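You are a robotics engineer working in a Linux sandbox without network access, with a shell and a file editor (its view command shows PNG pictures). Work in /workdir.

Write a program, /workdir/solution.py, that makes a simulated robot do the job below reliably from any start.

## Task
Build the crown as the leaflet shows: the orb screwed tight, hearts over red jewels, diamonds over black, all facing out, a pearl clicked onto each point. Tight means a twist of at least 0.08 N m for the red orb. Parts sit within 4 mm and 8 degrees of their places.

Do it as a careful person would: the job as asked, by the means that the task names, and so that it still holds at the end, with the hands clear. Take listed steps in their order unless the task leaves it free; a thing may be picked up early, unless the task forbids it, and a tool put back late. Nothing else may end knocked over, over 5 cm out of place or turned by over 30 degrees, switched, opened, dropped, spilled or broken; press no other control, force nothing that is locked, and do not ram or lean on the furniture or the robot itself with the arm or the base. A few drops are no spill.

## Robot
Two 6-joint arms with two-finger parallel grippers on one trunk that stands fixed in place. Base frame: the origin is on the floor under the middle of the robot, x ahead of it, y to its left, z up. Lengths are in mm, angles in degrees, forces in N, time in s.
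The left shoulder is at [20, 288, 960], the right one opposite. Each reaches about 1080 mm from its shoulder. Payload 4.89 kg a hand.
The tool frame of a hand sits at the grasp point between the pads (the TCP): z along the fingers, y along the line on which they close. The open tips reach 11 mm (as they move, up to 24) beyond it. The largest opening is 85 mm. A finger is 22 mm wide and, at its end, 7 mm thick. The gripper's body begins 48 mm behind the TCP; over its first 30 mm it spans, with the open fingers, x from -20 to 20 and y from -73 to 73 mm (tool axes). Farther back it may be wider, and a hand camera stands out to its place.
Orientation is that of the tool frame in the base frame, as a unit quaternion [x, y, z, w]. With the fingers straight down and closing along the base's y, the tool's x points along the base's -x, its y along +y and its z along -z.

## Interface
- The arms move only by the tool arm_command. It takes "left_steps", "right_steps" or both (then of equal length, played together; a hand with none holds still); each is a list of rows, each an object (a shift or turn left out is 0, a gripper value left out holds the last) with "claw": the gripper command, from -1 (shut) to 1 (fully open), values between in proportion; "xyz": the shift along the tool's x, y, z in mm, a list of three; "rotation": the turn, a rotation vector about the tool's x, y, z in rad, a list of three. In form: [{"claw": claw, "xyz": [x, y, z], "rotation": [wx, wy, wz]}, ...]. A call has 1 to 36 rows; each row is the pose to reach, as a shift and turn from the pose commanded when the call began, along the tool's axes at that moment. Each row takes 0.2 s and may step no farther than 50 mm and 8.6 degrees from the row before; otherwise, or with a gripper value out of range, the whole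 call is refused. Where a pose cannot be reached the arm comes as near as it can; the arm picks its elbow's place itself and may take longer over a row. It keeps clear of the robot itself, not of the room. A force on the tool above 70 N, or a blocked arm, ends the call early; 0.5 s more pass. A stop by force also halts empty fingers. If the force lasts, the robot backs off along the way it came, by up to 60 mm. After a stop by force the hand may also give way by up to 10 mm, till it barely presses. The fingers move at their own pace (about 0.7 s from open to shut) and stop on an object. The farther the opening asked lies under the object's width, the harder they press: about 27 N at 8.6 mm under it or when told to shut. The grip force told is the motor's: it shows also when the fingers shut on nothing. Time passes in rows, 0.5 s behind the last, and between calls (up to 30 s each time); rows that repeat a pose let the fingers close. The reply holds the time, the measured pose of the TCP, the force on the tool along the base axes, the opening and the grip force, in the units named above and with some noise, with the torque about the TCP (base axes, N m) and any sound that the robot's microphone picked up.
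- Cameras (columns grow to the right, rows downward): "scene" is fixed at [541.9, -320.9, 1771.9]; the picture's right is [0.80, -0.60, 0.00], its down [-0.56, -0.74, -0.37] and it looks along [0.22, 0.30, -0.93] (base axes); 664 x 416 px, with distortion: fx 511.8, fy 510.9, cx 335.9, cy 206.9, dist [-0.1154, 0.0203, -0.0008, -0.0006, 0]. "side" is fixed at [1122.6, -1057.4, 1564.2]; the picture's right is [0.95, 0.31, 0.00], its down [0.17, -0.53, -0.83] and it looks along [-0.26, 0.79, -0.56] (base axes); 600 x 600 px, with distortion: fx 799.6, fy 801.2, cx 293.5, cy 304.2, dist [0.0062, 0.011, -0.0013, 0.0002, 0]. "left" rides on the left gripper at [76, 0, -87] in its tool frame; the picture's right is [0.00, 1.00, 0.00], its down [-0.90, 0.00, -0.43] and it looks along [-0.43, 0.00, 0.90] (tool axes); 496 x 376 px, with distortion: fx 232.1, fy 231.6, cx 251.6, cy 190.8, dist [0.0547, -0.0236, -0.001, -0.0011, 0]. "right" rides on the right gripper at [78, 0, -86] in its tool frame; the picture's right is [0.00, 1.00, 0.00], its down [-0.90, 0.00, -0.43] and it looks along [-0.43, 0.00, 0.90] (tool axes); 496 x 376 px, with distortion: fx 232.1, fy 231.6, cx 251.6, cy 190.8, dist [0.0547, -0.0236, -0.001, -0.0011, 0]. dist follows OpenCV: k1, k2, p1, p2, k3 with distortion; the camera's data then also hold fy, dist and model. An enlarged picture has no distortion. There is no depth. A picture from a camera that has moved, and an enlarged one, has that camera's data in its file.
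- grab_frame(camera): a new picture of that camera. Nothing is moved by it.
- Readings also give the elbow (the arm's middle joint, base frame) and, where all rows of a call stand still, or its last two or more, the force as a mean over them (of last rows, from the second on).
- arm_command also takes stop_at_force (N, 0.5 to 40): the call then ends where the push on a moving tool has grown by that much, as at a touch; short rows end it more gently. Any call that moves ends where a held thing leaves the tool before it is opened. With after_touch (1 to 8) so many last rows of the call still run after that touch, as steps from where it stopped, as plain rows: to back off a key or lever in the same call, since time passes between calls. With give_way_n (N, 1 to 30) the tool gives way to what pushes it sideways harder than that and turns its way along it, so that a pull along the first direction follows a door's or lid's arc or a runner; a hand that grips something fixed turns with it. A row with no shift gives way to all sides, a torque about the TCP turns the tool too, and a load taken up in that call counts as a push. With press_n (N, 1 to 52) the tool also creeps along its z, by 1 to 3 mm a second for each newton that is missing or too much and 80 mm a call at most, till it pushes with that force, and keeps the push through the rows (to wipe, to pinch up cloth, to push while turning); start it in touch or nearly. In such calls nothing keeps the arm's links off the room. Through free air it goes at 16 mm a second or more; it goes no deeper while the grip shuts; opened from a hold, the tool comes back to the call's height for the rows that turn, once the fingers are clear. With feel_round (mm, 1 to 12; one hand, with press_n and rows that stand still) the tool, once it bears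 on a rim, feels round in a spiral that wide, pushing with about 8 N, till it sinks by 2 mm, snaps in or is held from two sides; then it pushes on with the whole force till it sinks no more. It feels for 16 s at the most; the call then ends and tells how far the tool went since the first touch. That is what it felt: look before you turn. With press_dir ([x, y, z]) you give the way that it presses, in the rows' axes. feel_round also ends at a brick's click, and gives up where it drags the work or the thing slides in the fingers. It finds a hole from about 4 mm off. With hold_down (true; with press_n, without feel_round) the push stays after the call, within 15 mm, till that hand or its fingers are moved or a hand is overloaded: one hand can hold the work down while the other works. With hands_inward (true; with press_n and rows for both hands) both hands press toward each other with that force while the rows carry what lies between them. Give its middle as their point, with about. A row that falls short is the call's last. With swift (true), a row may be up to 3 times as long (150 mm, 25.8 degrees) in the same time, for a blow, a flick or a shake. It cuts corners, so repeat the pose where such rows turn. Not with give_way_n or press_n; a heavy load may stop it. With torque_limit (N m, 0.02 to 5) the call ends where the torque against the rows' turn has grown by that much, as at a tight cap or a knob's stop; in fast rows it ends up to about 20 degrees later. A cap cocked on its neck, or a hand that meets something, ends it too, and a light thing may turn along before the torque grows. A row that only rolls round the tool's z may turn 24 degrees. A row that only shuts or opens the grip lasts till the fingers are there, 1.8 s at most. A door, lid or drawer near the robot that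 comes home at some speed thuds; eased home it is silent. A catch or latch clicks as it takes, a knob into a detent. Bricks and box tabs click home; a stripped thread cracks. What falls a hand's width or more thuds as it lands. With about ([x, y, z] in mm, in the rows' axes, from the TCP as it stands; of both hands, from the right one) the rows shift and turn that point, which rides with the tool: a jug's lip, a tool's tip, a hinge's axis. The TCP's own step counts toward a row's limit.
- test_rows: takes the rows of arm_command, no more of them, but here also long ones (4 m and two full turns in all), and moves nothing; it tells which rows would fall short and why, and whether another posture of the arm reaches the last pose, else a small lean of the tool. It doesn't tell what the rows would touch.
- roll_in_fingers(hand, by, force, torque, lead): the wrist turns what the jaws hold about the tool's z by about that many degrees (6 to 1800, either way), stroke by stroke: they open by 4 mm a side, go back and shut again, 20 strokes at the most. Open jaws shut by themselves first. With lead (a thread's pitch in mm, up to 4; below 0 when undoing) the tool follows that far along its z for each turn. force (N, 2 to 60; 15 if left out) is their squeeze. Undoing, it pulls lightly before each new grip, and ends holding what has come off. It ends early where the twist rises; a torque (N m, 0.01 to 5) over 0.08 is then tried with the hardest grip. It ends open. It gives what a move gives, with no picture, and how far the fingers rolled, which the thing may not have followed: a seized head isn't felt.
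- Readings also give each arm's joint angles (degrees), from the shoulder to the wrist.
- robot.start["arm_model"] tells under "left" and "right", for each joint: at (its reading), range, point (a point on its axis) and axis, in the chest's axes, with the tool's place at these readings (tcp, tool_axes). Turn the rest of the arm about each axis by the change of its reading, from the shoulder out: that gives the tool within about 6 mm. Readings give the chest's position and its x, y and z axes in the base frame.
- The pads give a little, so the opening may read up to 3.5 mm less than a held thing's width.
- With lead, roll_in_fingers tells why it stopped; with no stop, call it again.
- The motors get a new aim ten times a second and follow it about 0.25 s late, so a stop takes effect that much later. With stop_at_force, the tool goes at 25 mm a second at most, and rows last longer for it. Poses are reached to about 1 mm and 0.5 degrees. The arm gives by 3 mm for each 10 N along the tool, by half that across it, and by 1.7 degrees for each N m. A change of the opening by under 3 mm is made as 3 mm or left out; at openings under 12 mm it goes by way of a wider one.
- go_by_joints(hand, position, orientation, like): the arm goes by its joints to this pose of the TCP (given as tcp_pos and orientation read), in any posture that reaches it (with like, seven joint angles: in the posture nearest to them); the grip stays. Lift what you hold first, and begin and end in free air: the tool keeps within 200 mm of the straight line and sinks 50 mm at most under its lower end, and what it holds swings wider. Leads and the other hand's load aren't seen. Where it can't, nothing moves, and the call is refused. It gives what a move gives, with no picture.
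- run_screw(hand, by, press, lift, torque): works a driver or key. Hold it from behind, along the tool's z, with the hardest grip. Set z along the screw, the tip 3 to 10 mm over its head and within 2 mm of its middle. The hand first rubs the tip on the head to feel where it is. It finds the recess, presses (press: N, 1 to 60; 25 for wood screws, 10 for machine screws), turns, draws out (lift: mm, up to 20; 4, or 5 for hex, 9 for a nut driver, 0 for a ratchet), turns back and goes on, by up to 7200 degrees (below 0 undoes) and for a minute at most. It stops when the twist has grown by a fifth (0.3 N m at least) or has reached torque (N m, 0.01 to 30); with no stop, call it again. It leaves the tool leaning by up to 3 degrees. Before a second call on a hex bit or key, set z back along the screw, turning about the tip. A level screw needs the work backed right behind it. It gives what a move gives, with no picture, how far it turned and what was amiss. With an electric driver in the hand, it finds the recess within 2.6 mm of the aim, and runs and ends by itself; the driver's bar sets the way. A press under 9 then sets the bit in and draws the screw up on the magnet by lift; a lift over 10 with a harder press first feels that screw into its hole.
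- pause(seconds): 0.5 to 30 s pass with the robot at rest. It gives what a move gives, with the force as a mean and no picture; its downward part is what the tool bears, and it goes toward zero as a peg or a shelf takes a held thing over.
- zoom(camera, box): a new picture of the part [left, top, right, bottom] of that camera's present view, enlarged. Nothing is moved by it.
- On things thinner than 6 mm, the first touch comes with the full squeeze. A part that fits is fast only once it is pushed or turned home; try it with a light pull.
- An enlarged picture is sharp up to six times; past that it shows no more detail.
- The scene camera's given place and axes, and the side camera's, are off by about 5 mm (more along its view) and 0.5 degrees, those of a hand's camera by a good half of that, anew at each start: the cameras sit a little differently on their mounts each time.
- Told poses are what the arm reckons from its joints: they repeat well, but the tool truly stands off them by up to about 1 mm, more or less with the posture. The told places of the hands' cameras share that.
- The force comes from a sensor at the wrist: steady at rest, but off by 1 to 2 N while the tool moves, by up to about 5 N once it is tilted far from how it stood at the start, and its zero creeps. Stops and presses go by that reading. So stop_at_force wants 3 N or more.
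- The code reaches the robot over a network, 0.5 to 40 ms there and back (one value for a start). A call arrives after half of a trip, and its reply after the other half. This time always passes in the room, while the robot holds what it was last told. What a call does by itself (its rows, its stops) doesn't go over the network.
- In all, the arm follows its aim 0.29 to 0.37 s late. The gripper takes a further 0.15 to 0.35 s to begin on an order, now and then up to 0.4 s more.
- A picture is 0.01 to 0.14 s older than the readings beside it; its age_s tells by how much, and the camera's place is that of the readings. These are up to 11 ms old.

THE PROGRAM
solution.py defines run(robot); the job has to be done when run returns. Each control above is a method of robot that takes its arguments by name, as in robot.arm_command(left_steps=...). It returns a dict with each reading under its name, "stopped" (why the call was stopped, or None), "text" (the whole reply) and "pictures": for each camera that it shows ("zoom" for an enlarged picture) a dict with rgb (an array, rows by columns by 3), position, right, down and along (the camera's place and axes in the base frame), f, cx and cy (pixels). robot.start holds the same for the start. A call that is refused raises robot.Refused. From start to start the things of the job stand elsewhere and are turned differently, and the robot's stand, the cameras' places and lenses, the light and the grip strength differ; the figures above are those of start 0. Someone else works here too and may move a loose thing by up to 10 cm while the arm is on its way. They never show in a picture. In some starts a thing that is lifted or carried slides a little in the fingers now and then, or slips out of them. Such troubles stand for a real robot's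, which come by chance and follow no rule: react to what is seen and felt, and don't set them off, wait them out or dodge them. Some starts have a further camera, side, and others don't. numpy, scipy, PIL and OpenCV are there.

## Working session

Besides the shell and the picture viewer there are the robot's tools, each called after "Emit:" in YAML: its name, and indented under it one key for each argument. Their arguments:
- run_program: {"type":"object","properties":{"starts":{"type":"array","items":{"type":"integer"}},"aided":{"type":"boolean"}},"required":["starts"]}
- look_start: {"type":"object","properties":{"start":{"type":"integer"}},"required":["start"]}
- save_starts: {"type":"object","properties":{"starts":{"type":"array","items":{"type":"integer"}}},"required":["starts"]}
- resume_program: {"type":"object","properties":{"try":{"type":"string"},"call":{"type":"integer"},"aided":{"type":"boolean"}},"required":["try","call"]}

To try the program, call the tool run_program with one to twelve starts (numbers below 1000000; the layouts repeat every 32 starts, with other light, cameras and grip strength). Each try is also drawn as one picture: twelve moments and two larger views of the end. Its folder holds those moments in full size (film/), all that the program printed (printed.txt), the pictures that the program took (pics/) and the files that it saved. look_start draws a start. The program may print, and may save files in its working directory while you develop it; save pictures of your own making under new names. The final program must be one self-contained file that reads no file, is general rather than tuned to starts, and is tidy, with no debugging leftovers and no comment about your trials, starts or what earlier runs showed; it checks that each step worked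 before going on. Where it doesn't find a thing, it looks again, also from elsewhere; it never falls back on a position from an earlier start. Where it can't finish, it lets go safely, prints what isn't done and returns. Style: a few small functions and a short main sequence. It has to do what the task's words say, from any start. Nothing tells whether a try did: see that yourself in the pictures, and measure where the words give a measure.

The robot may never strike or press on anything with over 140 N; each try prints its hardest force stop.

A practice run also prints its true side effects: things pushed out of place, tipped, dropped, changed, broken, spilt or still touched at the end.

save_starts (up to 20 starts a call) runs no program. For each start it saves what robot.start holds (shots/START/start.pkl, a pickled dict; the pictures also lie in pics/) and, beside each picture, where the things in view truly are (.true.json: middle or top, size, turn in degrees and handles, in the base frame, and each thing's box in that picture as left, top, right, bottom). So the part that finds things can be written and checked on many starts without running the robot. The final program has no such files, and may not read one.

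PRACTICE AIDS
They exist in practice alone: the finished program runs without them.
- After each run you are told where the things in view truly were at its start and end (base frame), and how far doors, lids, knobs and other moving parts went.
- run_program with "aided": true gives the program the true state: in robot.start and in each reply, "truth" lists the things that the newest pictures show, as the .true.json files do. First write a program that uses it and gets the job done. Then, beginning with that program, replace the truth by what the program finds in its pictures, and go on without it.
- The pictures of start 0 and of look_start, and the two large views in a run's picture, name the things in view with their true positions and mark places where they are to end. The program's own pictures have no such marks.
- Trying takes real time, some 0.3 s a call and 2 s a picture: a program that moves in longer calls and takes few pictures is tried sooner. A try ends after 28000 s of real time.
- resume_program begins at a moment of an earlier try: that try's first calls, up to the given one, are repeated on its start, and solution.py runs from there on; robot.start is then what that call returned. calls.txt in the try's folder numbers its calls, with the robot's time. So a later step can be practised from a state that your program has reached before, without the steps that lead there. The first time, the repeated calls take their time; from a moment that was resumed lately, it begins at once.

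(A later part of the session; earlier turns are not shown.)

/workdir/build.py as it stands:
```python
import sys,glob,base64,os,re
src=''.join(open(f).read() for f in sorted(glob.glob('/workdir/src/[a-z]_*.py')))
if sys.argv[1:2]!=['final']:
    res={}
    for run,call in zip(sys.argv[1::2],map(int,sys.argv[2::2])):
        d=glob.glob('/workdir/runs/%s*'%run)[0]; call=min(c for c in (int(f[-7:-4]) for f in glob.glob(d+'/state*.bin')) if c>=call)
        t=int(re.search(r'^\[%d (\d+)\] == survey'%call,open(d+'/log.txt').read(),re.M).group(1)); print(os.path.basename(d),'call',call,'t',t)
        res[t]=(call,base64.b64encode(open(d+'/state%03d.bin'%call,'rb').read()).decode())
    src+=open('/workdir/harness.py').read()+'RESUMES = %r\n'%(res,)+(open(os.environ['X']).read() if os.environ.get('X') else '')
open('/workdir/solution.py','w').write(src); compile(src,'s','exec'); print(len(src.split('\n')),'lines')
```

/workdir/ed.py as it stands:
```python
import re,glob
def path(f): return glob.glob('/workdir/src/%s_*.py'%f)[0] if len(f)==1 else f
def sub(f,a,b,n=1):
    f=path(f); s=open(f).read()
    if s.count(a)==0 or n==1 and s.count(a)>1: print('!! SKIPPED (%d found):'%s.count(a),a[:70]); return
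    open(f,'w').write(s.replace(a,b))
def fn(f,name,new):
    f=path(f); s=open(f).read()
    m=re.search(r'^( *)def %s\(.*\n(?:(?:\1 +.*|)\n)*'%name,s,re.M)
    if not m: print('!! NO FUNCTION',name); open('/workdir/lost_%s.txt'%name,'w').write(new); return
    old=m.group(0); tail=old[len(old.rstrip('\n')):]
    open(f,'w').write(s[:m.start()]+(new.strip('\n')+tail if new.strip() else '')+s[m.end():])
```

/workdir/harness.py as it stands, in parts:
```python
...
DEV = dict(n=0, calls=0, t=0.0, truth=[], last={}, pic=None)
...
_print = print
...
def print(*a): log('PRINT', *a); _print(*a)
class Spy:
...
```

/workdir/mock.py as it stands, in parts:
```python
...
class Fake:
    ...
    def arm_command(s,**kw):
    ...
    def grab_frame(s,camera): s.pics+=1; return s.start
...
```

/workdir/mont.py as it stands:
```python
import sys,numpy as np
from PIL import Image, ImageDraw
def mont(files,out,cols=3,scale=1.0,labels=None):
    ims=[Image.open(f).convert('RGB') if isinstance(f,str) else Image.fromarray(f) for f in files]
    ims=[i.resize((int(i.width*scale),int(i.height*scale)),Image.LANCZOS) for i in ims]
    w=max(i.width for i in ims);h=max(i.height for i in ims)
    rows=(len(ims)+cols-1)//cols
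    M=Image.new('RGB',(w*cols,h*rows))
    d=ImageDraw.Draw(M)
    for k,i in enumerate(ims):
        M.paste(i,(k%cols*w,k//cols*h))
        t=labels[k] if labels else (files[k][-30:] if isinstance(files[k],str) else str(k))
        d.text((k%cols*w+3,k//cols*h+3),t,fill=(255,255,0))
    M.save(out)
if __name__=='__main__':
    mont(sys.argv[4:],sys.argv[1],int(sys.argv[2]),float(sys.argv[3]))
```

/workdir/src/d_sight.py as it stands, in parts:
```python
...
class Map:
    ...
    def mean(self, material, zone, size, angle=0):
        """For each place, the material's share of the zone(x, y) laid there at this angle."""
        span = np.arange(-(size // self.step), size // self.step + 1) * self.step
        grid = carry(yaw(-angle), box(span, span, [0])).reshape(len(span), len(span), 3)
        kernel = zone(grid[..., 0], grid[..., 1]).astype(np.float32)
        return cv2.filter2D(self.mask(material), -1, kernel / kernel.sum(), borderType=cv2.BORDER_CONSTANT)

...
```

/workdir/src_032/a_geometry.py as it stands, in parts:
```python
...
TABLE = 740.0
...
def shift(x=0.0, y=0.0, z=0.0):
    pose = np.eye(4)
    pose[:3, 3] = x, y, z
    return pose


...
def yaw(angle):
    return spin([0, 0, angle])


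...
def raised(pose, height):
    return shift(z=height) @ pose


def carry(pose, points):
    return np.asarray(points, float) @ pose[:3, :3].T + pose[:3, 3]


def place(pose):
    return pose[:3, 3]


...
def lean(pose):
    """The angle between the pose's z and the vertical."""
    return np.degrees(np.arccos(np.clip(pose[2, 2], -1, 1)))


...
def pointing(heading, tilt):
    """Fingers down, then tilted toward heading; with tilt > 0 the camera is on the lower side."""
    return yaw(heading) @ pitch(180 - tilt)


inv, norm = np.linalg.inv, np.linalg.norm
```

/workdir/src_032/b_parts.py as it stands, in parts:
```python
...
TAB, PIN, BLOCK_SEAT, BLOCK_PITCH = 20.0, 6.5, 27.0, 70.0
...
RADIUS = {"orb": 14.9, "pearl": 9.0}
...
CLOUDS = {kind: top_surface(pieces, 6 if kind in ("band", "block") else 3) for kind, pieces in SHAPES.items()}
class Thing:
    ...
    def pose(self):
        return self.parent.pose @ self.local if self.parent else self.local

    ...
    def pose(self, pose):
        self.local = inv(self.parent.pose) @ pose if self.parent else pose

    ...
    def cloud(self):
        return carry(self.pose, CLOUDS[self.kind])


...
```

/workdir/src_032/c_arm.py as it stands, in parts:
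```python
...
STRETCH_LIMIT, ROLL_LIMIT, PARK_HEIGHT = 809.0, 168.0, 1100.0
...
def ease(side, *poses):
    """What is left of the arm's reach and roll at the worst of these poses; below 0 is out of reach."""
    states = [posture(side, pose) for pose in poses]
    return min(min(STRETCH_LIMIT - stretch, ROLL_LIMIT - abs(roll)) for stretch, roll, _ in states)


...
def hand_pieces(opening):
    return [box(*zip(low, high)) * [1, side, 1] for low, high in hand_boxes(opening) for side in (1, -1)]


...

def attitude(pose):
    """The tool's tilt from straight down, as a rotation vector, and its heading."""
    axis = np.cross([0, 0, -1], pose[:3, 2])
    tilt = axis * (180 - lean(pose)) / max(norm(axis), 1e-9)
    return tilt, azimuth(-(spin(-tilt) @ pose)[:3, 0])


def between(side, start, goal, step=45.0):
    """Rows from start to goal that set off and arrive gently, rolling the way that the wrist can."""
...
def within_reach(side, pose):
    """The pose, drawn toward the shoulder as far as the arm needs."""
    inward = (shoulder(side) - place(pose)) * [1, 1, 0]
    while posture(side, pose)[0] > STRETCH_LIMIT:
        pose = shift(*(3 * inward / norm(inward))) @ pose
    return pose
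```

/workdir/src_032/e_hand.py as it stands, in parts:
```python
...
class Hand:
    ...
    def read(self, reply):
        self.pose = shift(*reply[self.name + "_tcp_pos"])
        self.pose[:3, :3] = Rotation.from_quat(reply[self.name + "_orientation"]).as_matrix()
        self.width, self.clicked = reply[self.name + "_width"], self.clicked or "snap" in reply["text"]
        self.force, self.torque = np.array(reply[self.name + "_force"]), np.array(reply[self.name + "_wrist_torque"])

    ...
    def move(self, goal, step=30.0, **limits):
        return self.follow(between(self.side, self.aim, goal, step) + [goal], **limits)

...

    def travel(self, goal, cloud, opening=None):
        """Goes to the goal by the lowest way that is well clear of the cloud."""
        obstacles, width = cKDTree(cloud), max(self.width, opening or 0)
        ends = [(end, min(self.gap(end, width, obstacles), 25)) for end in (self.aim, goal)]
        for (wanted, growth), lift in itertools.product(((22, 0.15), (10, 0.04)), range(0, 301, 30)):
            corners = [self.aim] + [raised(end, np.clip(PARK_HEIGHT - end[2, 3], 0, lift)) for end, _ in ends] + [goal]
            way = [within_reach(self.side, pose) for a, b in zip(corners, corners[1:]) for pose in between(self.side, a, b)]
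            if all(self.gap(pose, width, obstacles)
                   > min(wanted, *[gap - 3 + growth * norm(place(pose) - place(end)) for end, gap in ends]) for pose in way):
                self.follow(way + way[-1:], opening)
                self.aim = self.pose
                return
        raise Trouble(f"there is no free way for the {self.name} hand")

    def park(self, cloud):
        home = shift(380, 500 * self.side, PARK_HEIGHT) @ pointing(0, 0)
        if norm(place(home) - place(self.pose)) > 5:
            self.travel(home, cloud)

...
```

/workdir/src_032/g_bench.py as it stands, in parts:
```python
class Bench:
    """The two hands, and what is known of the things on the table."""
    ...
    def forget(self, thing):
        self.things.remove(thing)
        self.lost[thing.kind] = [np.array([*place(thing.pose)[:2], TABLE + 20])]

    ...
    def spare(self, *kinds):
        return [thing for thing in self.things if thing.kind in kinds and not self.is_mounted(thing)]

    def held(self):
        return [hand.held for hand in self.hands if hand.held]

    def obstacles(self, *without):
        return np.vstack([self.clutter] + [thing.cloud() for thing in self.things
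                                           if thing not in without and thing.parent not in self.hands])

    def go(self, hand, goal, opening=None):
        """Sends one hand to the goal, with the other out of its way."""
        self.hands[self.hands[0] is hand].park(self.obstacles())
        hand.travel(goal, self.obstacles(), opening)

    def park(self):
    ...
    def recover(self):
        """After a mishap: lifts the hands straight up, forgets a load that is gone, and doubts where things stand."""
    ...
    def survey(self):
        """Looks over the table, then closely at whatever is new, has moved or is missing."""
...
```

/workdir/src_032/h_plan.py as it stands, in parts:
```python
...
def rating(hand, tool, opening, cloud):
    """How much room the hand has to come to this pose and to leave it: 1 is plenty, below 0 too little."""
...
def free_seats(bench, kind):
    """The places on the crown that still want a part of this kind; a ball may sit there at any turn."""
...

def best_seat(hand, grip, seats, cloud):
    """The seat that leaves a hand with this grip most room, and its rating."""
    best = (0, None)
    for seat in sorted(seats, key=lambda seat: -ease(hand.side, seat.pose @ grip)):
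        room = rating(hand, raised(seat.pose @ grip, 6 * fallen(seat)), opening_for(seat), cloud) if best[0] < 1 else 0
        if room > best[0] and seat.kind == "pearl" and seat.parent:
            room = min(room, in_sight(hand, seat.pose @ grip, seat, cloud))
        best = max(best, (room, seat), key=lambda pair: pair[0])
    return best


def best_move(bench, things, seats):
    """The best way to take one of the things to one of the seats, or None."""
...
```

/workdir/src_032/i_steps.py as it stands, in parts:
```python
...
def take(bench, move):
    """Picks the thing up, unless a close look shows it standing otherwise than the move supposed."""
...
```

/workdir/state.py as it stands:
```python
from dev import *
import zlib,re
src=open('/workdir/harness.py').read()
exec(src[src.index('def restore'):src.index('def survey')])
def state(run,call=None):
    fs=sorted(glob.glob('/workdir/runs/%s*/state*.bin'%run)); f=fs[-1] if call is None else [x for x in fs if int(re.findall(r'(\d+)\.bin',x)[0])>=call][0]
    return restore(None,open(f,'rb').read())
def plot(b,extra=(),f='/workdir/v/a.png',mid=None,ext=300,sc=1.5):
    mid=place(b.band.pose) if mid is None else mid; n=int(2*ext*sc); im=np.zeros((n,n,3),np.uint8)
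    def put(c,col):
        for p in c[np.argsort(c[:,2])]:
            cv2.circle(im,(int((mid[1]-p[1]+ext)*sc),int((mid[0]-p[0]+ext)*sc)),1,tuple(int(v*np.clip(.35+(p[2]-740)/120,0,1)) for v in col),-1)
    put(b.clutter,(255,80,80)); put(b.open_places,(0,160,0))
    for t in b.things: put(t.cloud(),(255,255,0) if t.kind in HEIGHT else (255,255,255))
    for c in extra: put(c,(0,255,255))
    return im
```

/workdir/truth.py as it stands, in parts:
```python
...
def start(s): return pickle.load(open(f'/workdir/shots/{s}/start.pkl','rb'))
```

```bash
cd /workdir && export OMP_NUM_THREADS=1; cat > e19.py <<'E'
from ed import *
sub('e','''    def travel(self, goal, cloud, opening=None):
        """Goes to the goal by the lowest way that is well clear of the cloud."""
''','''    def low_route(self, goal, cloud, open_places):
        """Poses that bring the held ball to the goal low over open cloth, rather than over things or near the table's edge."""
        ground, edges, options = relief(cloud, 27), ConvexHull(open_places[:, :2]).equations, []
        body = np.vstack([place(self.held.local) - [0, 0, 0], carry(self.held.local, CLOUDS[self.held.kind][::9]),
                          *hand_pieces(self.width)])
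        straight, floor = [self.aim, *between(self.side, self.aim, goal, 27)], min(self.aim[2, 3], goal[2, 3])
        for size, heading in [(0, 0), *itertools.product((40, 80, 120, 170, 220), range(0, 360, 30))]:
            bends = size * np.sin(np.linspace(0, np.pi, len(straight)))[:, None] ** 2 * yaw(heading)[:2, 0]
            route = [within_reach(self.side, shift(*bend, floor - pose[2, 3]) @ pose) for pose, bend in zip(straight, bends)]
            points = np.array([carry(pose, body) for pose in route])
            lifts = maximum_filter1d(np.maximum(ground(points) + 27 - points[..., 2], 0).max(1), 3)
            ball = points[:, 0] + lifts[:, None] * [0, 0, 1]
            hazard = 1 + 4 * (ground(ball) > TABLE + 25) + (ball[:, :2] @ edges[:, :2].T + edges[:, 2]).max(1).clip(0) / 15
            cost = (hazard * (ball[:, 2] - TABLE)) @ norm(np.gradient(ball, axis=0), axis=1)
            options.append((cost, [raised(pose, lift) for pose, lift in zip(route, lifts)]))
        return min(options, key=lambda option: option[0])[1]

    def travel(self, goal, cloud, opening=None, route=None):
        """Goes to the goal, straight or along the route, and as much higher as it takes to be well clear of the cloud."""
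'''.replace(' - [0, 0, 0]',''))
sub('e','''            corners = [self.aim] + [raised(end, np.clip(PARK_HEIGHT - end[2, 3], 0, lift)) for end, _ in ends] + [goal]
''','''            corners = [raised(pose, np.clip(PARK_HEIGHT - pose[2, 3], 0, lift)) for pose in route or (self.aim, goal)]
            corners = [self.aim, *corners, goal]
''')
sub('c','''def attitude(pose):''','''def relief(cloud, margin):
    """A function that tells, for points, the height of the highest obstacle within the margin round them."""
    def cells(points):
        return tuple(np.moveaxis(np.clip(points[..., :2] // 4 + (0, 300), 0, 599).astype(int), -1, 0))

    heights = np.full((600, 600), TABLE)
    np.maximum.at(heights, cells(cloud), cloud[:, 2])
    heights = cv2.dilate(heights, cv2.getStructuringElement(cv2.MORPH_ELLIPSE, (margin // 4 * 2 + 1,) * 2))
    return lambda points: heights[cells(points)]


def attitude(pose):''')
sub('g','''        hand.travel(goal, self.obstacles(), opening)
''','''        cloud, rolls = self.obstacles(), hand.held and hand.held.kind in RADIUS and len(self.open_places) > 20
        hand.travel(goal, cloud, opening, hand.low_route(goal, cloud, self.open_places) if rolls else None)
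''')
sub('h','''def best_seat(hand, grip, seats, cloud):
    """The seat that leaves a hand with this grip most room, and its rating."""
    best = (0, None)
    for seat in sorted(seats, key=lambda seat: -ease(hand.side, seat.pose @ grip)):''','''def best_seat(hand, thing, grip, seats, cloud):
    """The seat that leaves a hand with this grip most room, and its rating; for a pearl, the nearest with plenty."""
    def rank(seat):
        return 2 * (thing.kind == "pearl") * norm(place(seat.pose) - place(thing.pose)) - ease(hand.side, seat.pose @ grip)

    best = (0, None)
    for seat in sorted(seats, key=rank):''')
sub('h','best_seat(hand, grip, seats, cloud)\n            if seat','best_seat(hand, thing, grip, seats, cloud)\n            if seat')
E
python3 e19.py; cat > t_r.py <<'E'
from state import *
import dev
ways=[]
def fol(self,poses,opening=None,**k): ways.append(poses); self.pose=self.aim=poses[-1]
dev.Hand.follow=fol
def expo(b,hand,way,start):
    g=relief(b.obstacles(),15); P=np.array([place(p@hand.held.local) for p in [start]+way]); ds=norm(np.diff(P,axis=0),axis=1); M=(P[1:]+P[:-1])/2
    crown=norm(M[:,:2]-place(b.band.pose)[:2],axis=1)<105; over=(g(M)>TABLE+25)&~crown
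    return np.array([len(way),ds.sum(),ds@crown,ds@over,ds@(M[:,2]-TABLE)/ds.sum(),M[:,2].max()-TABLE]),P
S=[];ims=[]
for d in sorted(glob.glob(sys.argv[1])):
    log=open(d+'/log.txt').read(); calls=[int(c) for c in re.findall(r'^\[(\d+) \d+\] == survey; left: p',log,re.M)][:6]; im=None
    for c in calls[:6]:
        b=state(d[5:],c); parts=[p for p in b.spare('pearl') if not p.parent and lean(p.pose)<20]
        if not parts or b.held(): continue
        m=best_move(b,parts,free_seats(b,'pearl'))
        if not m: continue
        h,t=m.hand,m.thing; start=raised(t.pose@m.grip,35); h.pose=h.aim=start; h.width=17.6; t.parent=h; t.local=inv(m.grip); h.held=t
        goal=within_reach(h.side,raised(m.seat.pose@m.grip,PIN+14)); r=[]
        for new in (0,1):
            h.pose=h.aim=start; t0=time.time(); h.travel(goal,b.obstacles(),None,h.low_route(goal,b.obstacles(),b.open_places) if new else None); r.append(expo(b,h,ways[-1],start))
        S.append(np.r_[r[0][0],r[1][0],time.time()-t0])
        if im is None: im=plot(b,ext=400,sc=.52); mid=place(b.band.pose)
        for k,col in ((0,(120,120,120)),(1,None)):
            px=((np.c_[mid[1]-r[k][1][:,1],mid[0]-r[k][1][:,0]]+400)*.52).astype(int)
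            for a,e,z in zip(px,px[1:],r[k][1][1:,2]-TABLE): cv2.line(im,tuple(a),tuple(e),col or (int(np.clip((z-50)*2.5,0,255)),int(np.clip(450-z*2.2,0,255)),255*int(z<70)),1+k)
    ims.append(im)
S=np.array(S); print('rows len crown over meanz maxz\n',S.mean(0)[:6].round(),'\n',S.mean(0)[6:].round(1),len(S),S.max(0).round())
ims+=[ims[0]*0]*(-len(ims)%3); cv2.imwrite('v/a.png',np.vstack([np.hstack(ims[i:i+3]) for i in range(0,len(ims),3)])[...,::-1])
E
time python3 t_r.py 'runs/034_start104[0-5]'
```

```text
rows len crown over meanz maxz
 [ 15. 325.  76.  23. 125. 177.] 
 [ 23.3 343.4  47.3   0.   95.7 156.8   0.3] 36 [ 36. 420. 231.  85. 168. 246.  45. 526.  64.   0. 128. 170.   1.]
real	2m38.476s
user	2m22.256s
sys	0m0.440s
```

View /workdir/v/a.png

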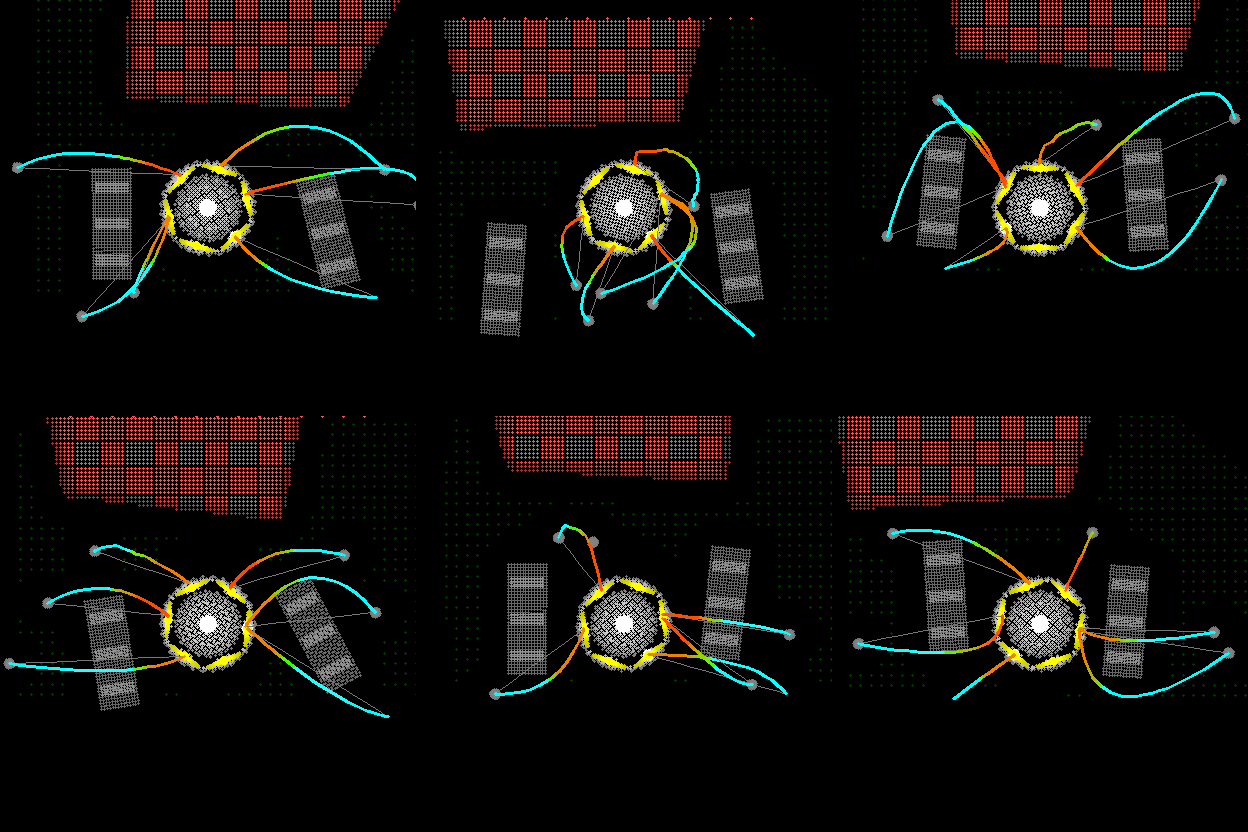

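```bash
cd /workdir && export OMP_NUM_THREADS=1; cat > x_roll.py <<'E'

def run(robot):
    robot = Spy(robot); bench = Bench(robot); bench.survey()
    cases = [(h, v, k) for k in ('pearl', 'orb') for h in (35, 140) for v in (0, 25, 45)] * 2
    cases = cases[int(robot.start['pictures']['scene']['rgb'].sum()) % 2::2] if False else cases[:12]
    for h, v, k in cases:
      for _ in range(3):
        try:
            bench.survey(); parts = [p for p in bench.spare(k) if not p.parent]
            spot = max([s for s in bench.open_places if s[0] < 1000 and abs(s[1]) < 520], key=lambda s: min(norm(bench.obstacles()[:, :2] - s[:2], axis=1).min(), 110) - 0.01 * s[0] + 0.3 * min(40, -(ConvexHull(bench.open_places[:, :2]).equations @ [*s[:2], 1]).max()))
            side = 1 if spot[1] > 0 else -1
            moves = [m for p in parts if (m := best_move(bench, [p], [p]))]
            m = max(moves, key=lambda m: m.value + 2 * (m.hand.side == side))
            if not take(bench, m): continue
            hand = m.hand; tool = pointing(0, 25); tool = shift(*(spot + [0, 0, h + RADIUS[k]] - place(tool @ hand.held.local))) @ tool
            way = np.array([-0.5, 0.87 * -side, 0]) * 0 + [0, -side, 0]
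            bench.go(hand, shift(*(-way * v * 3)) @ tool)
            w = hand.width
            rows = [{"xyz": (hand.aim[:3, :3].T @ (way * v * min(i + 1, 4))).tolist(), **({"claw": (w + 10) / 42.5 - 1} if i >= 0 else {})} for i in range(5)]
            hand.read(robot.arm_command(**{hand.name + "_steps": rows})); hand.aim = hand.pose
            robot.pause(seconds=3); bench.forget(hand.held); hand.held = None; hand.move(raised(hand.aim, 60)); bench.park()
            before = [t['centre'] for t in DEV['last'] if k in t['name']]
            robot.grab_frame(camera='scene')
            new = [t['centre'] for t in DEV['truth'] if k in t['name'] and all(norm(np.subtract(t['centre'], b)) > 4 for b in before)]
            _print('DROP', k, 'h', h, 'v', 5 * v, 'at', spot[:2], 'ends', [(np.subtract(c, spot) * [1, -side, 1]).round().tolist() for c in new])
            break
        except (Trouble, robot.Refused, ValueError) as e:
            _print('T', str(e)[:50]); bench.recover()
E
X=x_roll.py python3 build.py
```

```text
1832 lines
```

Emit:
run_program:
  starts: [1046,1035,1031]
  aided: true

```text
start 1046: the program ran to its end; ended at 1352 s after 456 calls; force stops 0; side effects: crown orb is still touched; picture: runs/035_start1046/film.png
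truly, at the start (base frame, mm): crown band middle [839.0, 17.0, 776.0], turned -180.0 degrees; tall heart point middle [668.0, 191.0, 799.0], turned -82.0 degrees; short diamond point middle [719.0, -160.0, 788.0], turned -90.0 degrees; tall heart point middle [806.0, 211.0, 799.0], turned -82.0 degrees; short diamond point middle [737.0, 201.0, 788.0], turned -82.0 degrees; tall heart point middle [859.0, -161.0, 799.0], turned -90.0 degrees; short diamond point middle [789.0, -161.0, 788.0], turned -90.0 degrees; pearl middle [978.0, 26.0, 750.0], turned 21.0 degrees; pearl middle [656.0, 42.0, 750.0], turned -37.0 degrees; pearl middle [731.0, 331.0, 750.0], turned -29.0 degrees; pearl middle [641.0, -237.0, 750.0], turned -36.0 degrees; pearl middle [781.0, 304.0, 750.0], turned 170.0 degrees; pearl middle [749.0, -277.0, 750.0], turned 14.0 degrees; red orb middle [728.0, -382.0, 754.0], turned 29.0 degrees; slotted block middle [737.0, 201.0, 753.0], turned -82.0 degrees; slotted block middle [789.0, -161.0, 753.0], turned -90.0 degrees
truly, at the end (base frame, mm): crown band middle [839.0, 17.0, 776.0], turned -180.0 degrees; tall heart point middle [668.0, 191.0, 799.0], turned -82.0 degrees; short diamond point middle [719.0, -160.0, 788.0], turned -90.0 degrees; tall heart point middle [806.0, 211.0, 799.0], turned -82.0 degrees; short diamond point middle [737.0, 201.0, 788.0], turned -82.0 degrees; tall heart point middle [859.0, -161.0, 799.0], turned -90.0 degrees; short diamond point middle [789.0, -161.0, 788.0], turned -90.0 degrees; pearl middle [978.0, 26.0, 750.0], turned 21.0 degrees; pearl middle [656.0, 42.0, 750.0], turned -37.0 degrees; pearl middle [731.0, 331.0, 750.0], turned -29.0 degrees; pearl middle [685.0, -215.0, 749.0], turned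 143.0 degrees; pearl middle [781.0, 304.0, 750.0], turned 170.0 degrees; pearl middle [947.0, -479.0, 749.0], turned 33.0 degrees; red orb middle [379.0, -499.0, 1080.0], turned 72.0 degrees; slotted block middle [789.0, -161.0, 753.0], turned -90.0 degrees; rib section middle [688.0, -521.0, 754.0], turned -82.0 degrees
DROP pearl h 35 v 0 at [ 850. -370.] ends [[-35.0, 61.0, 10.0]]
DROP pearl h 35 v 125 at [ 910. -390.] ends [[37.0, -89.0, 9.0]]
DROP pearl h 35 v 225 at [ 930. -350.] ends [[51.0, -98.0, 9.0]]
DROP pearl h 140 v 0 at [ 830. -310.] ends [[-145.0, 95.0, 9.0]]
T the pearl is not where it was expected
T the pearl is not where it was expected
DROP orb h 35 v 0 at [ 850. -330.] ends [[-19.0, -1.0, 19.0]]
T there is no free way for the right hand
T max() iterable argument is empty
T max() iterable argument is empty
T max() iterable argument is empty
T max() iterable argument is empty
T max() iterable argument is empty
T max() iterable argument is empty
T max() iterable argument is empty
T max() iterable argument is empty
T max() iterable argument is empty
T max() iterable argument is empty
T max() iterable argument is empty
T max() iterable argument is empty
T max() iterable argument is empty
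T max() iterable argument is empty

start 1035: the program ran to its end; ended at 780 s after 243 calls; force stops 0; side effects: crown orb on the floor; picture: runs/035_start1035/film.png
truly, at the start (base frame, mm): crown band middle [778.0, -95.0, 776.0], turned 41.0 degrees; tall heart point middle [582.0, -9.0, 799.0], turned -32.0 degrees; short diamond point middle [752.0, -371.0, 788.0], turned -56.0 degrees; tall heart point middle [656.0, 110.0, 799.0], turned -32.0 degrees; short diamond point middle [619.0, 51.0, 788.0], turned -32.0 degrees; tall heart point middle [867.0, -292.0, 799.0], turned -56.0 degrees; short diamond point middle [809.0, -332.0, 788.0], turned -56.0 degrees; pearl middle [610.0, -179.0, 750.0], turned -41.0 degrees; pearl middle [971.0, -446.0, 750.0], turned -153.0 degrees; pearl middle [622.0, 212.0, 750.0], turned -101.0 degrees; pearl middle [1052.0, -355.0, 750.0], turned -123.0 degrees; pearl middle [676.0, -177.0, 750.0], turned 67.0 degrees; pearl middle [979.0, -94.0, 750.0], turned 94.0 degrees; red orb middle [527.0, -100.0, 754.0], turned 178.0 degrees; slotted block middle [809.0, -332.0, 753.0], turned -56.0 degrees; slotted block middle [619.0, 51.0, 753.0], turned -32.0 degrees
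truly, at the end (base frame, mm): crown band middle [778.0, -95.0, 776.0], turned 41.0 degrees; tall heart point middle [582.0, -9.0, 799.0], turned -32.0 degrees; short diamond point middle [752.0, -371.0, 788.0], turned -56.0 degrees; tall heart point middle [656.0, 110.0, 799.0], turned -32.0 degrees; short diamond point middle [619.0, 51.0, 788.0], turned -32.0 degrees; tall heart point middle [867.0, -292.0, 799.0], turned -56.0 degrees; short diamond point middle [809.0, -332.0, 788.0], turned -56.0 degrees; pearl middle [871.0, -368.0, 749.0], turned -55.0 degrees; pearl middle [971.0, -446.0, 750.0], turned -153.0 degrees; pearl middle [471.0, -35.0, 749.0], turned -163.0 degrees; pearl middle [1052.0, -355.0, 750.0], turned -123.0 degrees; pearl middle [934.0, -462.0, 749.0], turned 132.0 degrees; pearl middle [979.0, -94.0, 750.0], turned 94.0 degrees; red orb middle [647.0, -299.0, 14.0], turned 73.0 degrees
DROP pearl h 35 v 0 at [430.  10.] ends [[110.0, -38.0, 9.0]]
DROP pearl h 140 v 0 at [430.  10.] ends [[41.0, 45.0, 9.0]]
DROP pearl h 140 v 125 at [ 990. -210.] ends [[-119.0, -158.0, 9.0]]
DROP pearl h 140 v 225 at [ 990. -210.] ends [[-56.0, -252.0, 9.0]]
DROP orb h 35 v 0 at [ 990. -210.] ends [[-3.0, 0.0, 19.0]]
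DROP orb h 35 v 125 at [ 590. -170.] ends [[105.0, -99.0, 14.0]]
DROP orb h 35 v 225 at [ 590. -170.] ends [[3.0, -133.0, 19.0]]
DROP orb h 140 v 0 at [ 590. -170.] ends [[-88.0, 23.0, 14.0]]
DROP orb h 140 v 125 at [ 990. -210.] ends [[41.0, 76.0, 14.0]]
DROP orb h 140 v 225 at [ 590. -170.] ends [[57.0, -129.0, -726.0]]

start 1031: the program ran to its end; ended at 874 s after 284 calls; force stops 0; side effects: crown orb is still touched; picture: runs/035_start1031/film.png
truly, at the start (base frame, mm): crown band middle [783.0, -73.0, 776.0], turned 71.0 degrees; tall heart point middle [760.0, 98.0, 799.0], turned -91.0 degrees; short diamond point middle [743.0, -296.0, 788.0], turned -85.0 degrees; tall heart point middle [900.0, 96.0, 799.0], turned -91.0 degrees; short diamond point middle [830.0, 97.0, 788.0], turned -91.0 degrees; tall heart point middle [882.0, -283.0, 799.0], turned -85.0 degrees; short diamond point middle [812.0, -289.0, 788.0], turned -85.0 degrees; pearl middle [1009.0, 207.0, 750.0], turned 105.0 degrees; pearl middle [960.0, -320.0, 750.0], turned 122.0 degrees; pearl middle [894.0, 257.0, 750.0], turned -69.0 degrees; pearl middle [1008.0, -23.0, 750.0], turned 177.0 degrees; pearl middle [718.0, 200.0, 750.0], turned 138.0 degrees; pearl middle [877.0, -397.0, 750.0], turned -14.0 degrees; red orb middle [664.0, 206.0, 754.0], turned 29.0 degrees; slotted block middle [830.0, 97.0, 753.0], turned -91.0 degrees; slotted block middle [812.0, -289.0, 753.0], turned -85.0 degrees
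truly, at the end (base frame, mm): crown band middle [783.0, -73.0, 776.0], turned 71.0 degrees; tall heart point middle [760.0, 98.0, 799.0], turned -91.0 degrees; short diamond point middle [743.0, -296.0, 788.0], turned -85.0 degrees; tall heart point middle [900.0, 96.0, 799.0], turned -91.0 degrees; short diamond point middle [830.0, 97.0, 788.0], turned -91.0 degrees; tall heart point middle [882.0, -283.0, 799.0], turned -85.0 degrees; short diamond point middle [812.0, -289.0, 788.0], turned -85.0 degrees; pearl middle [1009.0, 207.0, 750.0], turned 105.0 degrees; pearl middle [976.0, -165.0, 749.0], turned -128.0 degrees; pearl middle [894.0, 257.0, 750.0], turned -69.0 degrees; pearl middle [1000.0, -563.0, 749.0], turned 163.0 degrees; pearl middle [718.0, 200.0, 750.0], turned 138.0 degrees; pearl middle [1097.0, -401.0, 749.0], turned -46.0 degrees; red orb middle [380.0, 501.0, 1079.0], turned 96.0 degrees
DROP pearl h 35 v 0 at [ 990. -450.] ends [[107.0, 49.0, 9.0]]
DROP pearl h 35 v 125 at [ 970. -150.] ends [[6.0, -15.0, 9.0]]
DROP pearl h 35 v 225 at [ 990. -450.] ends [[10.0, -113.0, 9.0]]
T the pearl is not where it was expected
T the pearl is not where it was expected
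T the pearl is not where it was expected
T the pearl is not where it was expected
T the pearl is not where it was expected
T the pearl is not where it was expected
T the pearl is not where it was expected
T the pearl is not where it was expected
T the orb is not where it was expected
T there is no free way for the left hand
T max() iterable argument is empty
T max() iterable argument is empty
T max() iterable argument is empty
T max() iterable argument is empty
T max() iterable argument is empty
T max() iterable argument is empty
T max() iterable argument is empty
T max() iterable argument is empty
T max() iterable argument is empty
T max() iterable argument is empty
T max() iterable argument is empty
T max() iterable argument is empty
T max() iterable argument is empty
T max() iterable argument is empty
T max() iterable argument is empty
```

```bash
cd /workdir && ls src && wc -l src/* && cat src/e_hand*
```

```text
a_geometry.py
b_parts.py
c_arm.py
d_sight.py
e_hand.py
f_find.py
g_bench.py
h_plan.py
i_steps.py
   89 src/a_geometry.py
  161 src/b_parts.py
  110 src/c_arm.py
  172 src/d_sight.py
  115 src/e_hand.py
  315 src/f_find.py
  185 src/g_bench.py
  164 src/h_plan.py
  349 src/i_steps.py
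 1660 total


# ---------------------------------------------------------------- a hand

class Hand:
    def __init__(self, robot, name):
        self.robot, self.name, self.side = robot, name, 1 if name == "left" else -1
        self.held, self.clicked = None, False
        self.read(robot.start)
        self.aim = self.pose
        self.lens = Picture(robot.start["pictures"][name])
        self.mount = inv(self.pose) @ self.lens.view

    def read(self, reply):
        self.pose = shift(*reply[self.name + "_tcp_pos"])
        self.pose[:3, :3] = Rotation.from_quat(reply[self.name + "_orientation"]).as_matrix()
        self.width, self.clicked = reply[self.name + "_width"], self.clicked or "snap" in reply["text"]
        self.force, self.torque = np.array(reply[self.name + "_force"]), np.array(reply[self.name + "_wrist_torque"])

    def rides_on(self, other):
        return self is other

    def follow(self, poses, opening=None, **limits):
        """Runs through the poses; tells whether one of the limits ended the run."""
        claw = {} if opening is None else {"claw": opening / 42.5 - 1}
        for first in range(0, len(poses), 21):
            steps = [inv(self.aim) @ pose for pose in poses[first:first + 21]]
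            rows = [{"xyz": place(s).tolist(), "rotation": np.radians(rotvec(s)).tolist(), **claw} for s in steps]
            reply = self.robot.arm_command(**{self.name + "_steps": rows}, **limits)
            self.read(reply)
            if reply["stopped"] or "out of reach" in reply["text"]:
                self.aim = self.pose
                if limits and reply["stopped"] and "left the tool" not in reply["stopped"]:
                    return True
                raise Trouble(f"the {self.name} hand was stopped: {reply['stopped'] or 'out of reach'}")
            self.aim = poses[first + len(steps) - 1]
        return False

    def move(self, goal, step=30.0, **limits):
        return self.follow(between(self.side, self.aim, goal, step) + [goal], **limits)

    def grip(self, opening):
        self.follow([self.aim], opening)

    def feel(self, force):
        """Pushes straight down, feeling round in a small spiral till the held part finds its hole."""
        self.read(self.robot.arm_command(**{self.name + "_steps": [{}, {}]}, press_n=force, feel_round=3,
                                         press_dir=(-self.aim[2, :3]).tolist()))
        self.aim = self.pose

    def gap(self, pose, opening, obstacles):
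        """How near the hand at this pose comes to the obstacles (a tree of points), with its load, were that to slide down."""
        gap = clearance(self.side, pose, opening, obstacles.data)
        if self.held:
            load = carry(pose @ self.held.local, CLOUDS[self.held.kind][::5])
            sag = 35 if self.held.kind in HEIGHT else 0
            gap = min(gap, obstacles.query(np.vstack([load - [0, 0, part * sag] for part in (0, 0.33, 0.67, 1)]))[0].min())
        return gap

    def low_route(self, goal, cloud, open_places):
        """Poses that bring the held ball to the goal low over open cloth, rather than over things or near the table's edge."""
        ground, edges, options = relief(cloud, 27), ConvexHull(open_places[:, :2]).equations, []
        body = np.vstack([place(self.held.local), carry(self.held.local, CLOUDS[self.held.kind][::9]),
                          *hand_pieces(self.width)])
        straight, floor = [self.aim, *between(self.side, self.aim, goal, 27)], min(self.aim[2, 3], goal[2, 3])
        for size, heading in [(0, 0), *itertools.product((40, 80, 120, 170, 220), range(0, 360, 30))]:
            bends = size * np.sin(np.linspace(0, np.pi, len(straight)))[:, None] ** 2 * yaw(heading)[:2, 0]
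            route = [within_reach(self.side, shift(*bend, floor - pose[2, 3]) @ pose) for pose, bend in zip(straight, bends)]
            points = np.array([carry(pose, body) for pose in route])
            lifts = maximum_filter1d(np.maximum(ground(points) + 27 - points[..., 2], 0).max(1), 3)
            ball = points[:, 0] + lifts[:, None] * [0, 0, 1]
            hazard = 1 + 4 * (ground(ball) > TABLE + 25) + (ball[:, :2] @ edges[:, :2].T + edges[:, 2]).max(1).clip(0) / 15
            cost = (hazard * (ball[:, 2] - TABLE)) @ norm(np.gradient(ball, axis=0), axis=1)
            options.append((cost, [raised(pose, lift) for pose, lift in zip(route, lifts)]))
        return min(options, key=lambda option: option[0])[1]

    def travel(self, goal, cloud, opening=None, route=None):
        """Goes to the goal, straight or along the route, and as much higher as it takes to be well clear of the cloud."""
        obstacles, width = cKDTree(cloud), max(self.width, opening or 0)
        ends = [(end, min(self.gap(end, width, obstacles), 25)) for end in (self.aim, goal)]
        for (wanted, growth), lift in itertools.product(((22, 0.15), (10, 0.04)), range(0, 301, 30)):
            corners = [raised(pose, np.clip(PARK_HEIGHT - pose[2, 3], 0, lift)) for pose in route or (self.aim, goal)]
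            corners = [self.aim, *corners, goal]
            way = [within_reach(self.side, pose) for a, b in zip(corners, corners[1:]) for pose in between(self.side, a, b)]
            if all(self.gap(pose, width, obstacles)
                   > min(wanted, *[gap - 3 + growth * norm(place(pose) - place(end)) for end, gap in ends]) for pose in way):
                self.follow(way + way[-1:], opening)
                self.aim = self.pose
                return
        raise Trouble(f"there is no free way for the {self.name} hand")

    def park(self, cloud):
        home = shift(380, 500 * self.side, PARK_HEIGHT) @ pointing(0, 0)
        if norm(place(home) - place(self.pose)) > 5:
            self.travel(home, cloud)

    def look(self, points, margin):
        """An enlarged picture of these points and of some mm round them."""
        self.lens.view = self.pose @ self.mount
        pixels = self.lens.project(np.vstack([np.add(points, corner) for corner in margin * np.r_[np.eye(3), -np.eye(3)]]))
        size = self.lens.rgb.shape[1::-1]
        low, high = np.clip(pixels.min(0), 0, size), np.clip(pixels.max(0), 0, size)
        if (high - low).min() < 10:
            raise Trouble(f"the {self.name} camera is looking elsewhere")
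        reply = self.robot.zoom(camera=self.name, box=np.r_[low, high].round().astype(int).tolist())
        picture = Picture(reply["pictures"]["zoom"])
        picture.view = self.lens.view
        return picture

    def calibrate(self):
        """Finds how the camera really sits, from where it sees the open fingers."""
        picture = self.look(carry(self.pose, np.vstack([piece for piece, _ in MODELS["pads"]])), 12)
        seen, share = fit(picture, self.pose, MODELS["pads"], (5, 4, 7, 0.3, 0.3, 0.3), tries=60)
        if share > 0.3:
            self.mount = inv(seen) @ picture.view
```

```bash
cd /workdir && cat src/c_arm* && cat build.py
```

```text
# ---------------------------------------------------------------- reach and clearance

UPPER_ARM, FOREARM, WRIST_SIDE, WRIST_LINK, HAND_LENGTH = 425.0, 392.0, 134.0, 100.0, 242.0
STRETCH_LIMIT, ROLL_LIMIT, PARK_HEIGHT = 809.0, 168.0, 1100.0


def shoulder(side):
    return np.array([60.0, 420.0 * side, 960.0])


def posture(side, pose):
    """How far the arm is stretched, the last joint's angle, and points along wrist and forearm."""
    wrist = place(pose) - HAND_LENGTH * pose[:3, 2] - shoulder(side)
    heading = np.arctan2(wrist[1], wrist[0]) + side * np.arcsin(min(1, WRIST_SIDE / norm(wrist[:2])))
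    across = np.array([-np.sin(heading), np.cos(heading), 0])
    link = np.cross(pose[:3, 2], across)
    knuckle = wrist - WRIST_LINK * link / norm(link)
    end = knuckle + side * WRIST_SIDE * across
    stretch = norm(end)
    along = (stretch ** 2 + UPPER_ARM ** 2 - FOREARM ** 2) / (2 * stretch)
    elbow = (along * end + np.sqrt(max(0, UPPER_ARM ** 2 - along ** 2)) * np.cross(end, across)) / stretch
    links = np.vstack([wrist, np.linspace(knuckle, end, 3), np.linspace(end, elbow, 7)[1:4]])
    return stretch, np.degrees(np.arctan2(-across @ pose[:3, 0], across @ pose[:3, 1])), links + shoulder(side)


def ease(side, *poses):
    """What is left of the arm's reach and roll at the worst of these poses; below 0 is out of reach."""
    states = [posture(side, pose) for pose in poses]
    return min(min(STRETCH_LIMIT - stretch, ROLL_LIMIT - abs(roll)) for stretch, roll, _ in states)


def fingertip(opening):
    """How far the fingertips stand beyond the TCP; the fingers swing on links 57.5 long."""
    return np.sqrt(57.5 ** 2 - (opening / 2 - 5.7) ** 2) - 33


def hand_boxes(opening):
    """Low and high corners of boxes round the hand's +y half, in the tool frame."""
    half, tip = opening / 2, fingertip(opening)
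    return np.array([
        [[-11, half, tip - 38], [11, half + 7.5, tip]],
        [[-8, half, tip - 38], [8, half + 13, tip - 6]],
        [[-14, 0, -32], [14, half + 38, tip - 38]],
        [[-17, 0, -52], [17, 52 + opening / 3, -32]],
        [[-20, 0, -92], [20, 64 + opening / 9, -52]],
        [[-38, 0, -250], [38, 38, -92]],
        [[-56, 0, -125], [-30, 20, -76]],
        [[38, 0, -120], [98, 17, -77]]])


@functools.cache
def hand_pieces(opening):
    return [box(*zip(low, high)) * [1, side, 1] for low, high in hand_boxes(opening) for side in (1, -1)]


def clearance(side, pose, opening, cloud):
    """The least distance from hand and arm to the cloud of obstacles."""
    near = carry(inv(pose), cloud[norm(cloud - carry(pose, [0, 0, -90]), axis=1) < 180])
    near[:, 1] = abs(near[:, 1])
    gap = 50.0
    for low, high in hand_boxes(opening):
        outside = np.maximum(low - near, near - high)
        gap = (norm(np.maximum(outside, 0), axis=1) + np.minimum(outside[:, [0, 2]].max(1), 0)
               * (outside[:, 1] < 0)).min(initial=gap)
    links = posture(side, pose)[2]
    tall = cloud[cloud[:, 2] > links[:, 2].min() - 110]
    return min([gap] + [norm(tall - link, axis=1).min(initial=200) - 60 for link in links])


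def headroom(pose, opening):
    """The height of the hand's lowest corner over the table."""
    return carry(pose, np.vstack(hand_pieces(opening)))[:, 2].min() - TABLE


def relief(cloud, margin):
    """A function that tells, for points, the height of the highest obstacle within the margin round them."""
    def cells(points):
        return tuple(np.moveaxis(np.clip(points[..., :2] // 4 + (0, 300), 0, 599).astype(int), -1, 0))

    heights = np.full((600, 600), TABLE)
    np.maximum.at(heights, cells(cloud), cloud[:, 2])
    heights = cv2.dilate(heights, cv2.getStructuringElement(cv2.MORPH_ELLIPSE, (margin // 4 * 2 + 1,) * 2))
    return lambda points: heights[cells(points)]


def attitude(pose):
    """The tool's tilt from straight down, as a rotation vector, and its heading."""
    axis = np.cross([0, 0, -1], pose[:3, 2])
    tilt = axis * (180 - lean(pose)) / max(norm(axis), 1e-9)
    return tilt, azimuth(-(spin(-tilt) @ pose)[:3, 0])


def between(side, start, goal, step=45.0):
    """Rows from start to goal that set off and arrive gently, rolling the way that the wrist can."""
    (tilt, heading), (goal_tilt, goal_heading) = attitude(start), attitude(goal)
    roll = posture(side, goal)[1] - posture(side, start)[1]
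    turn, way = roll + wrap(goal_heading - heading - roll), place(goal) - place(start)
    count = int(1.6 * max(norm(way) / step, (abs(turn) + norm(goal_tilt - tilt)) / 8.4)) + 1
    return [shift(*(place(start) + part * way)) @ spin(tilt + part * (goal_tilt - tilt)) @ pointing(heading + part * turn, 0)
            for part in (1 - np.cos(np.linspace(0, np.pi, count + 1)[1:])) / 2]


def within_reach(side, pose):
    """The pose, drawn toward the shoulder as far as the arm needs."""
    inward = (shoulder(side) - place(pose)) * [1, 1, 0]
    while posture(side, pose)[0] > STRETCH_LIMIT:
        pose = shift(*(3 * inward / norm(inward))) @ pose
    return pose
import sys,glob,base64,os,re
src=''.join(open(f).read() for f in sorted(glob.glob('/workdir/src/[a-z]_*.py')))
if sys.argv[1:2]!=['final']:
    res={}
    for run,call in zip(sys.argv[1::2],map(int,sys.argv[2::2])):
        d=glob.glob('/workdir/runs/%s*'%run)[0]; call=min(c for c in (int(f[-7:-4]) for f in glob.glob(d+'/state*.bin')) if c>=call)
        t=int(re.search(r'^\[%d (\d+)\] == survey'%call,open(d+'/log.txt').read(),re.M).group(1)); print(os.path.basename(d),'call',call,'t',t)
        res[t]=(call,base64.b64encode(open(d+'/state%03d.bin'%call,'rb').read()).decode())
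    src+=open('/workdir/harness.py').read()+'RESUMES = %r\n'%(res,)+(open(os.environ['X']).read() if os.environ.get('X') else '')
open('/workdir/solution.py','w').write(src); compile(src,'s','exec'); print(len(src.split('\n')),'lines')
```

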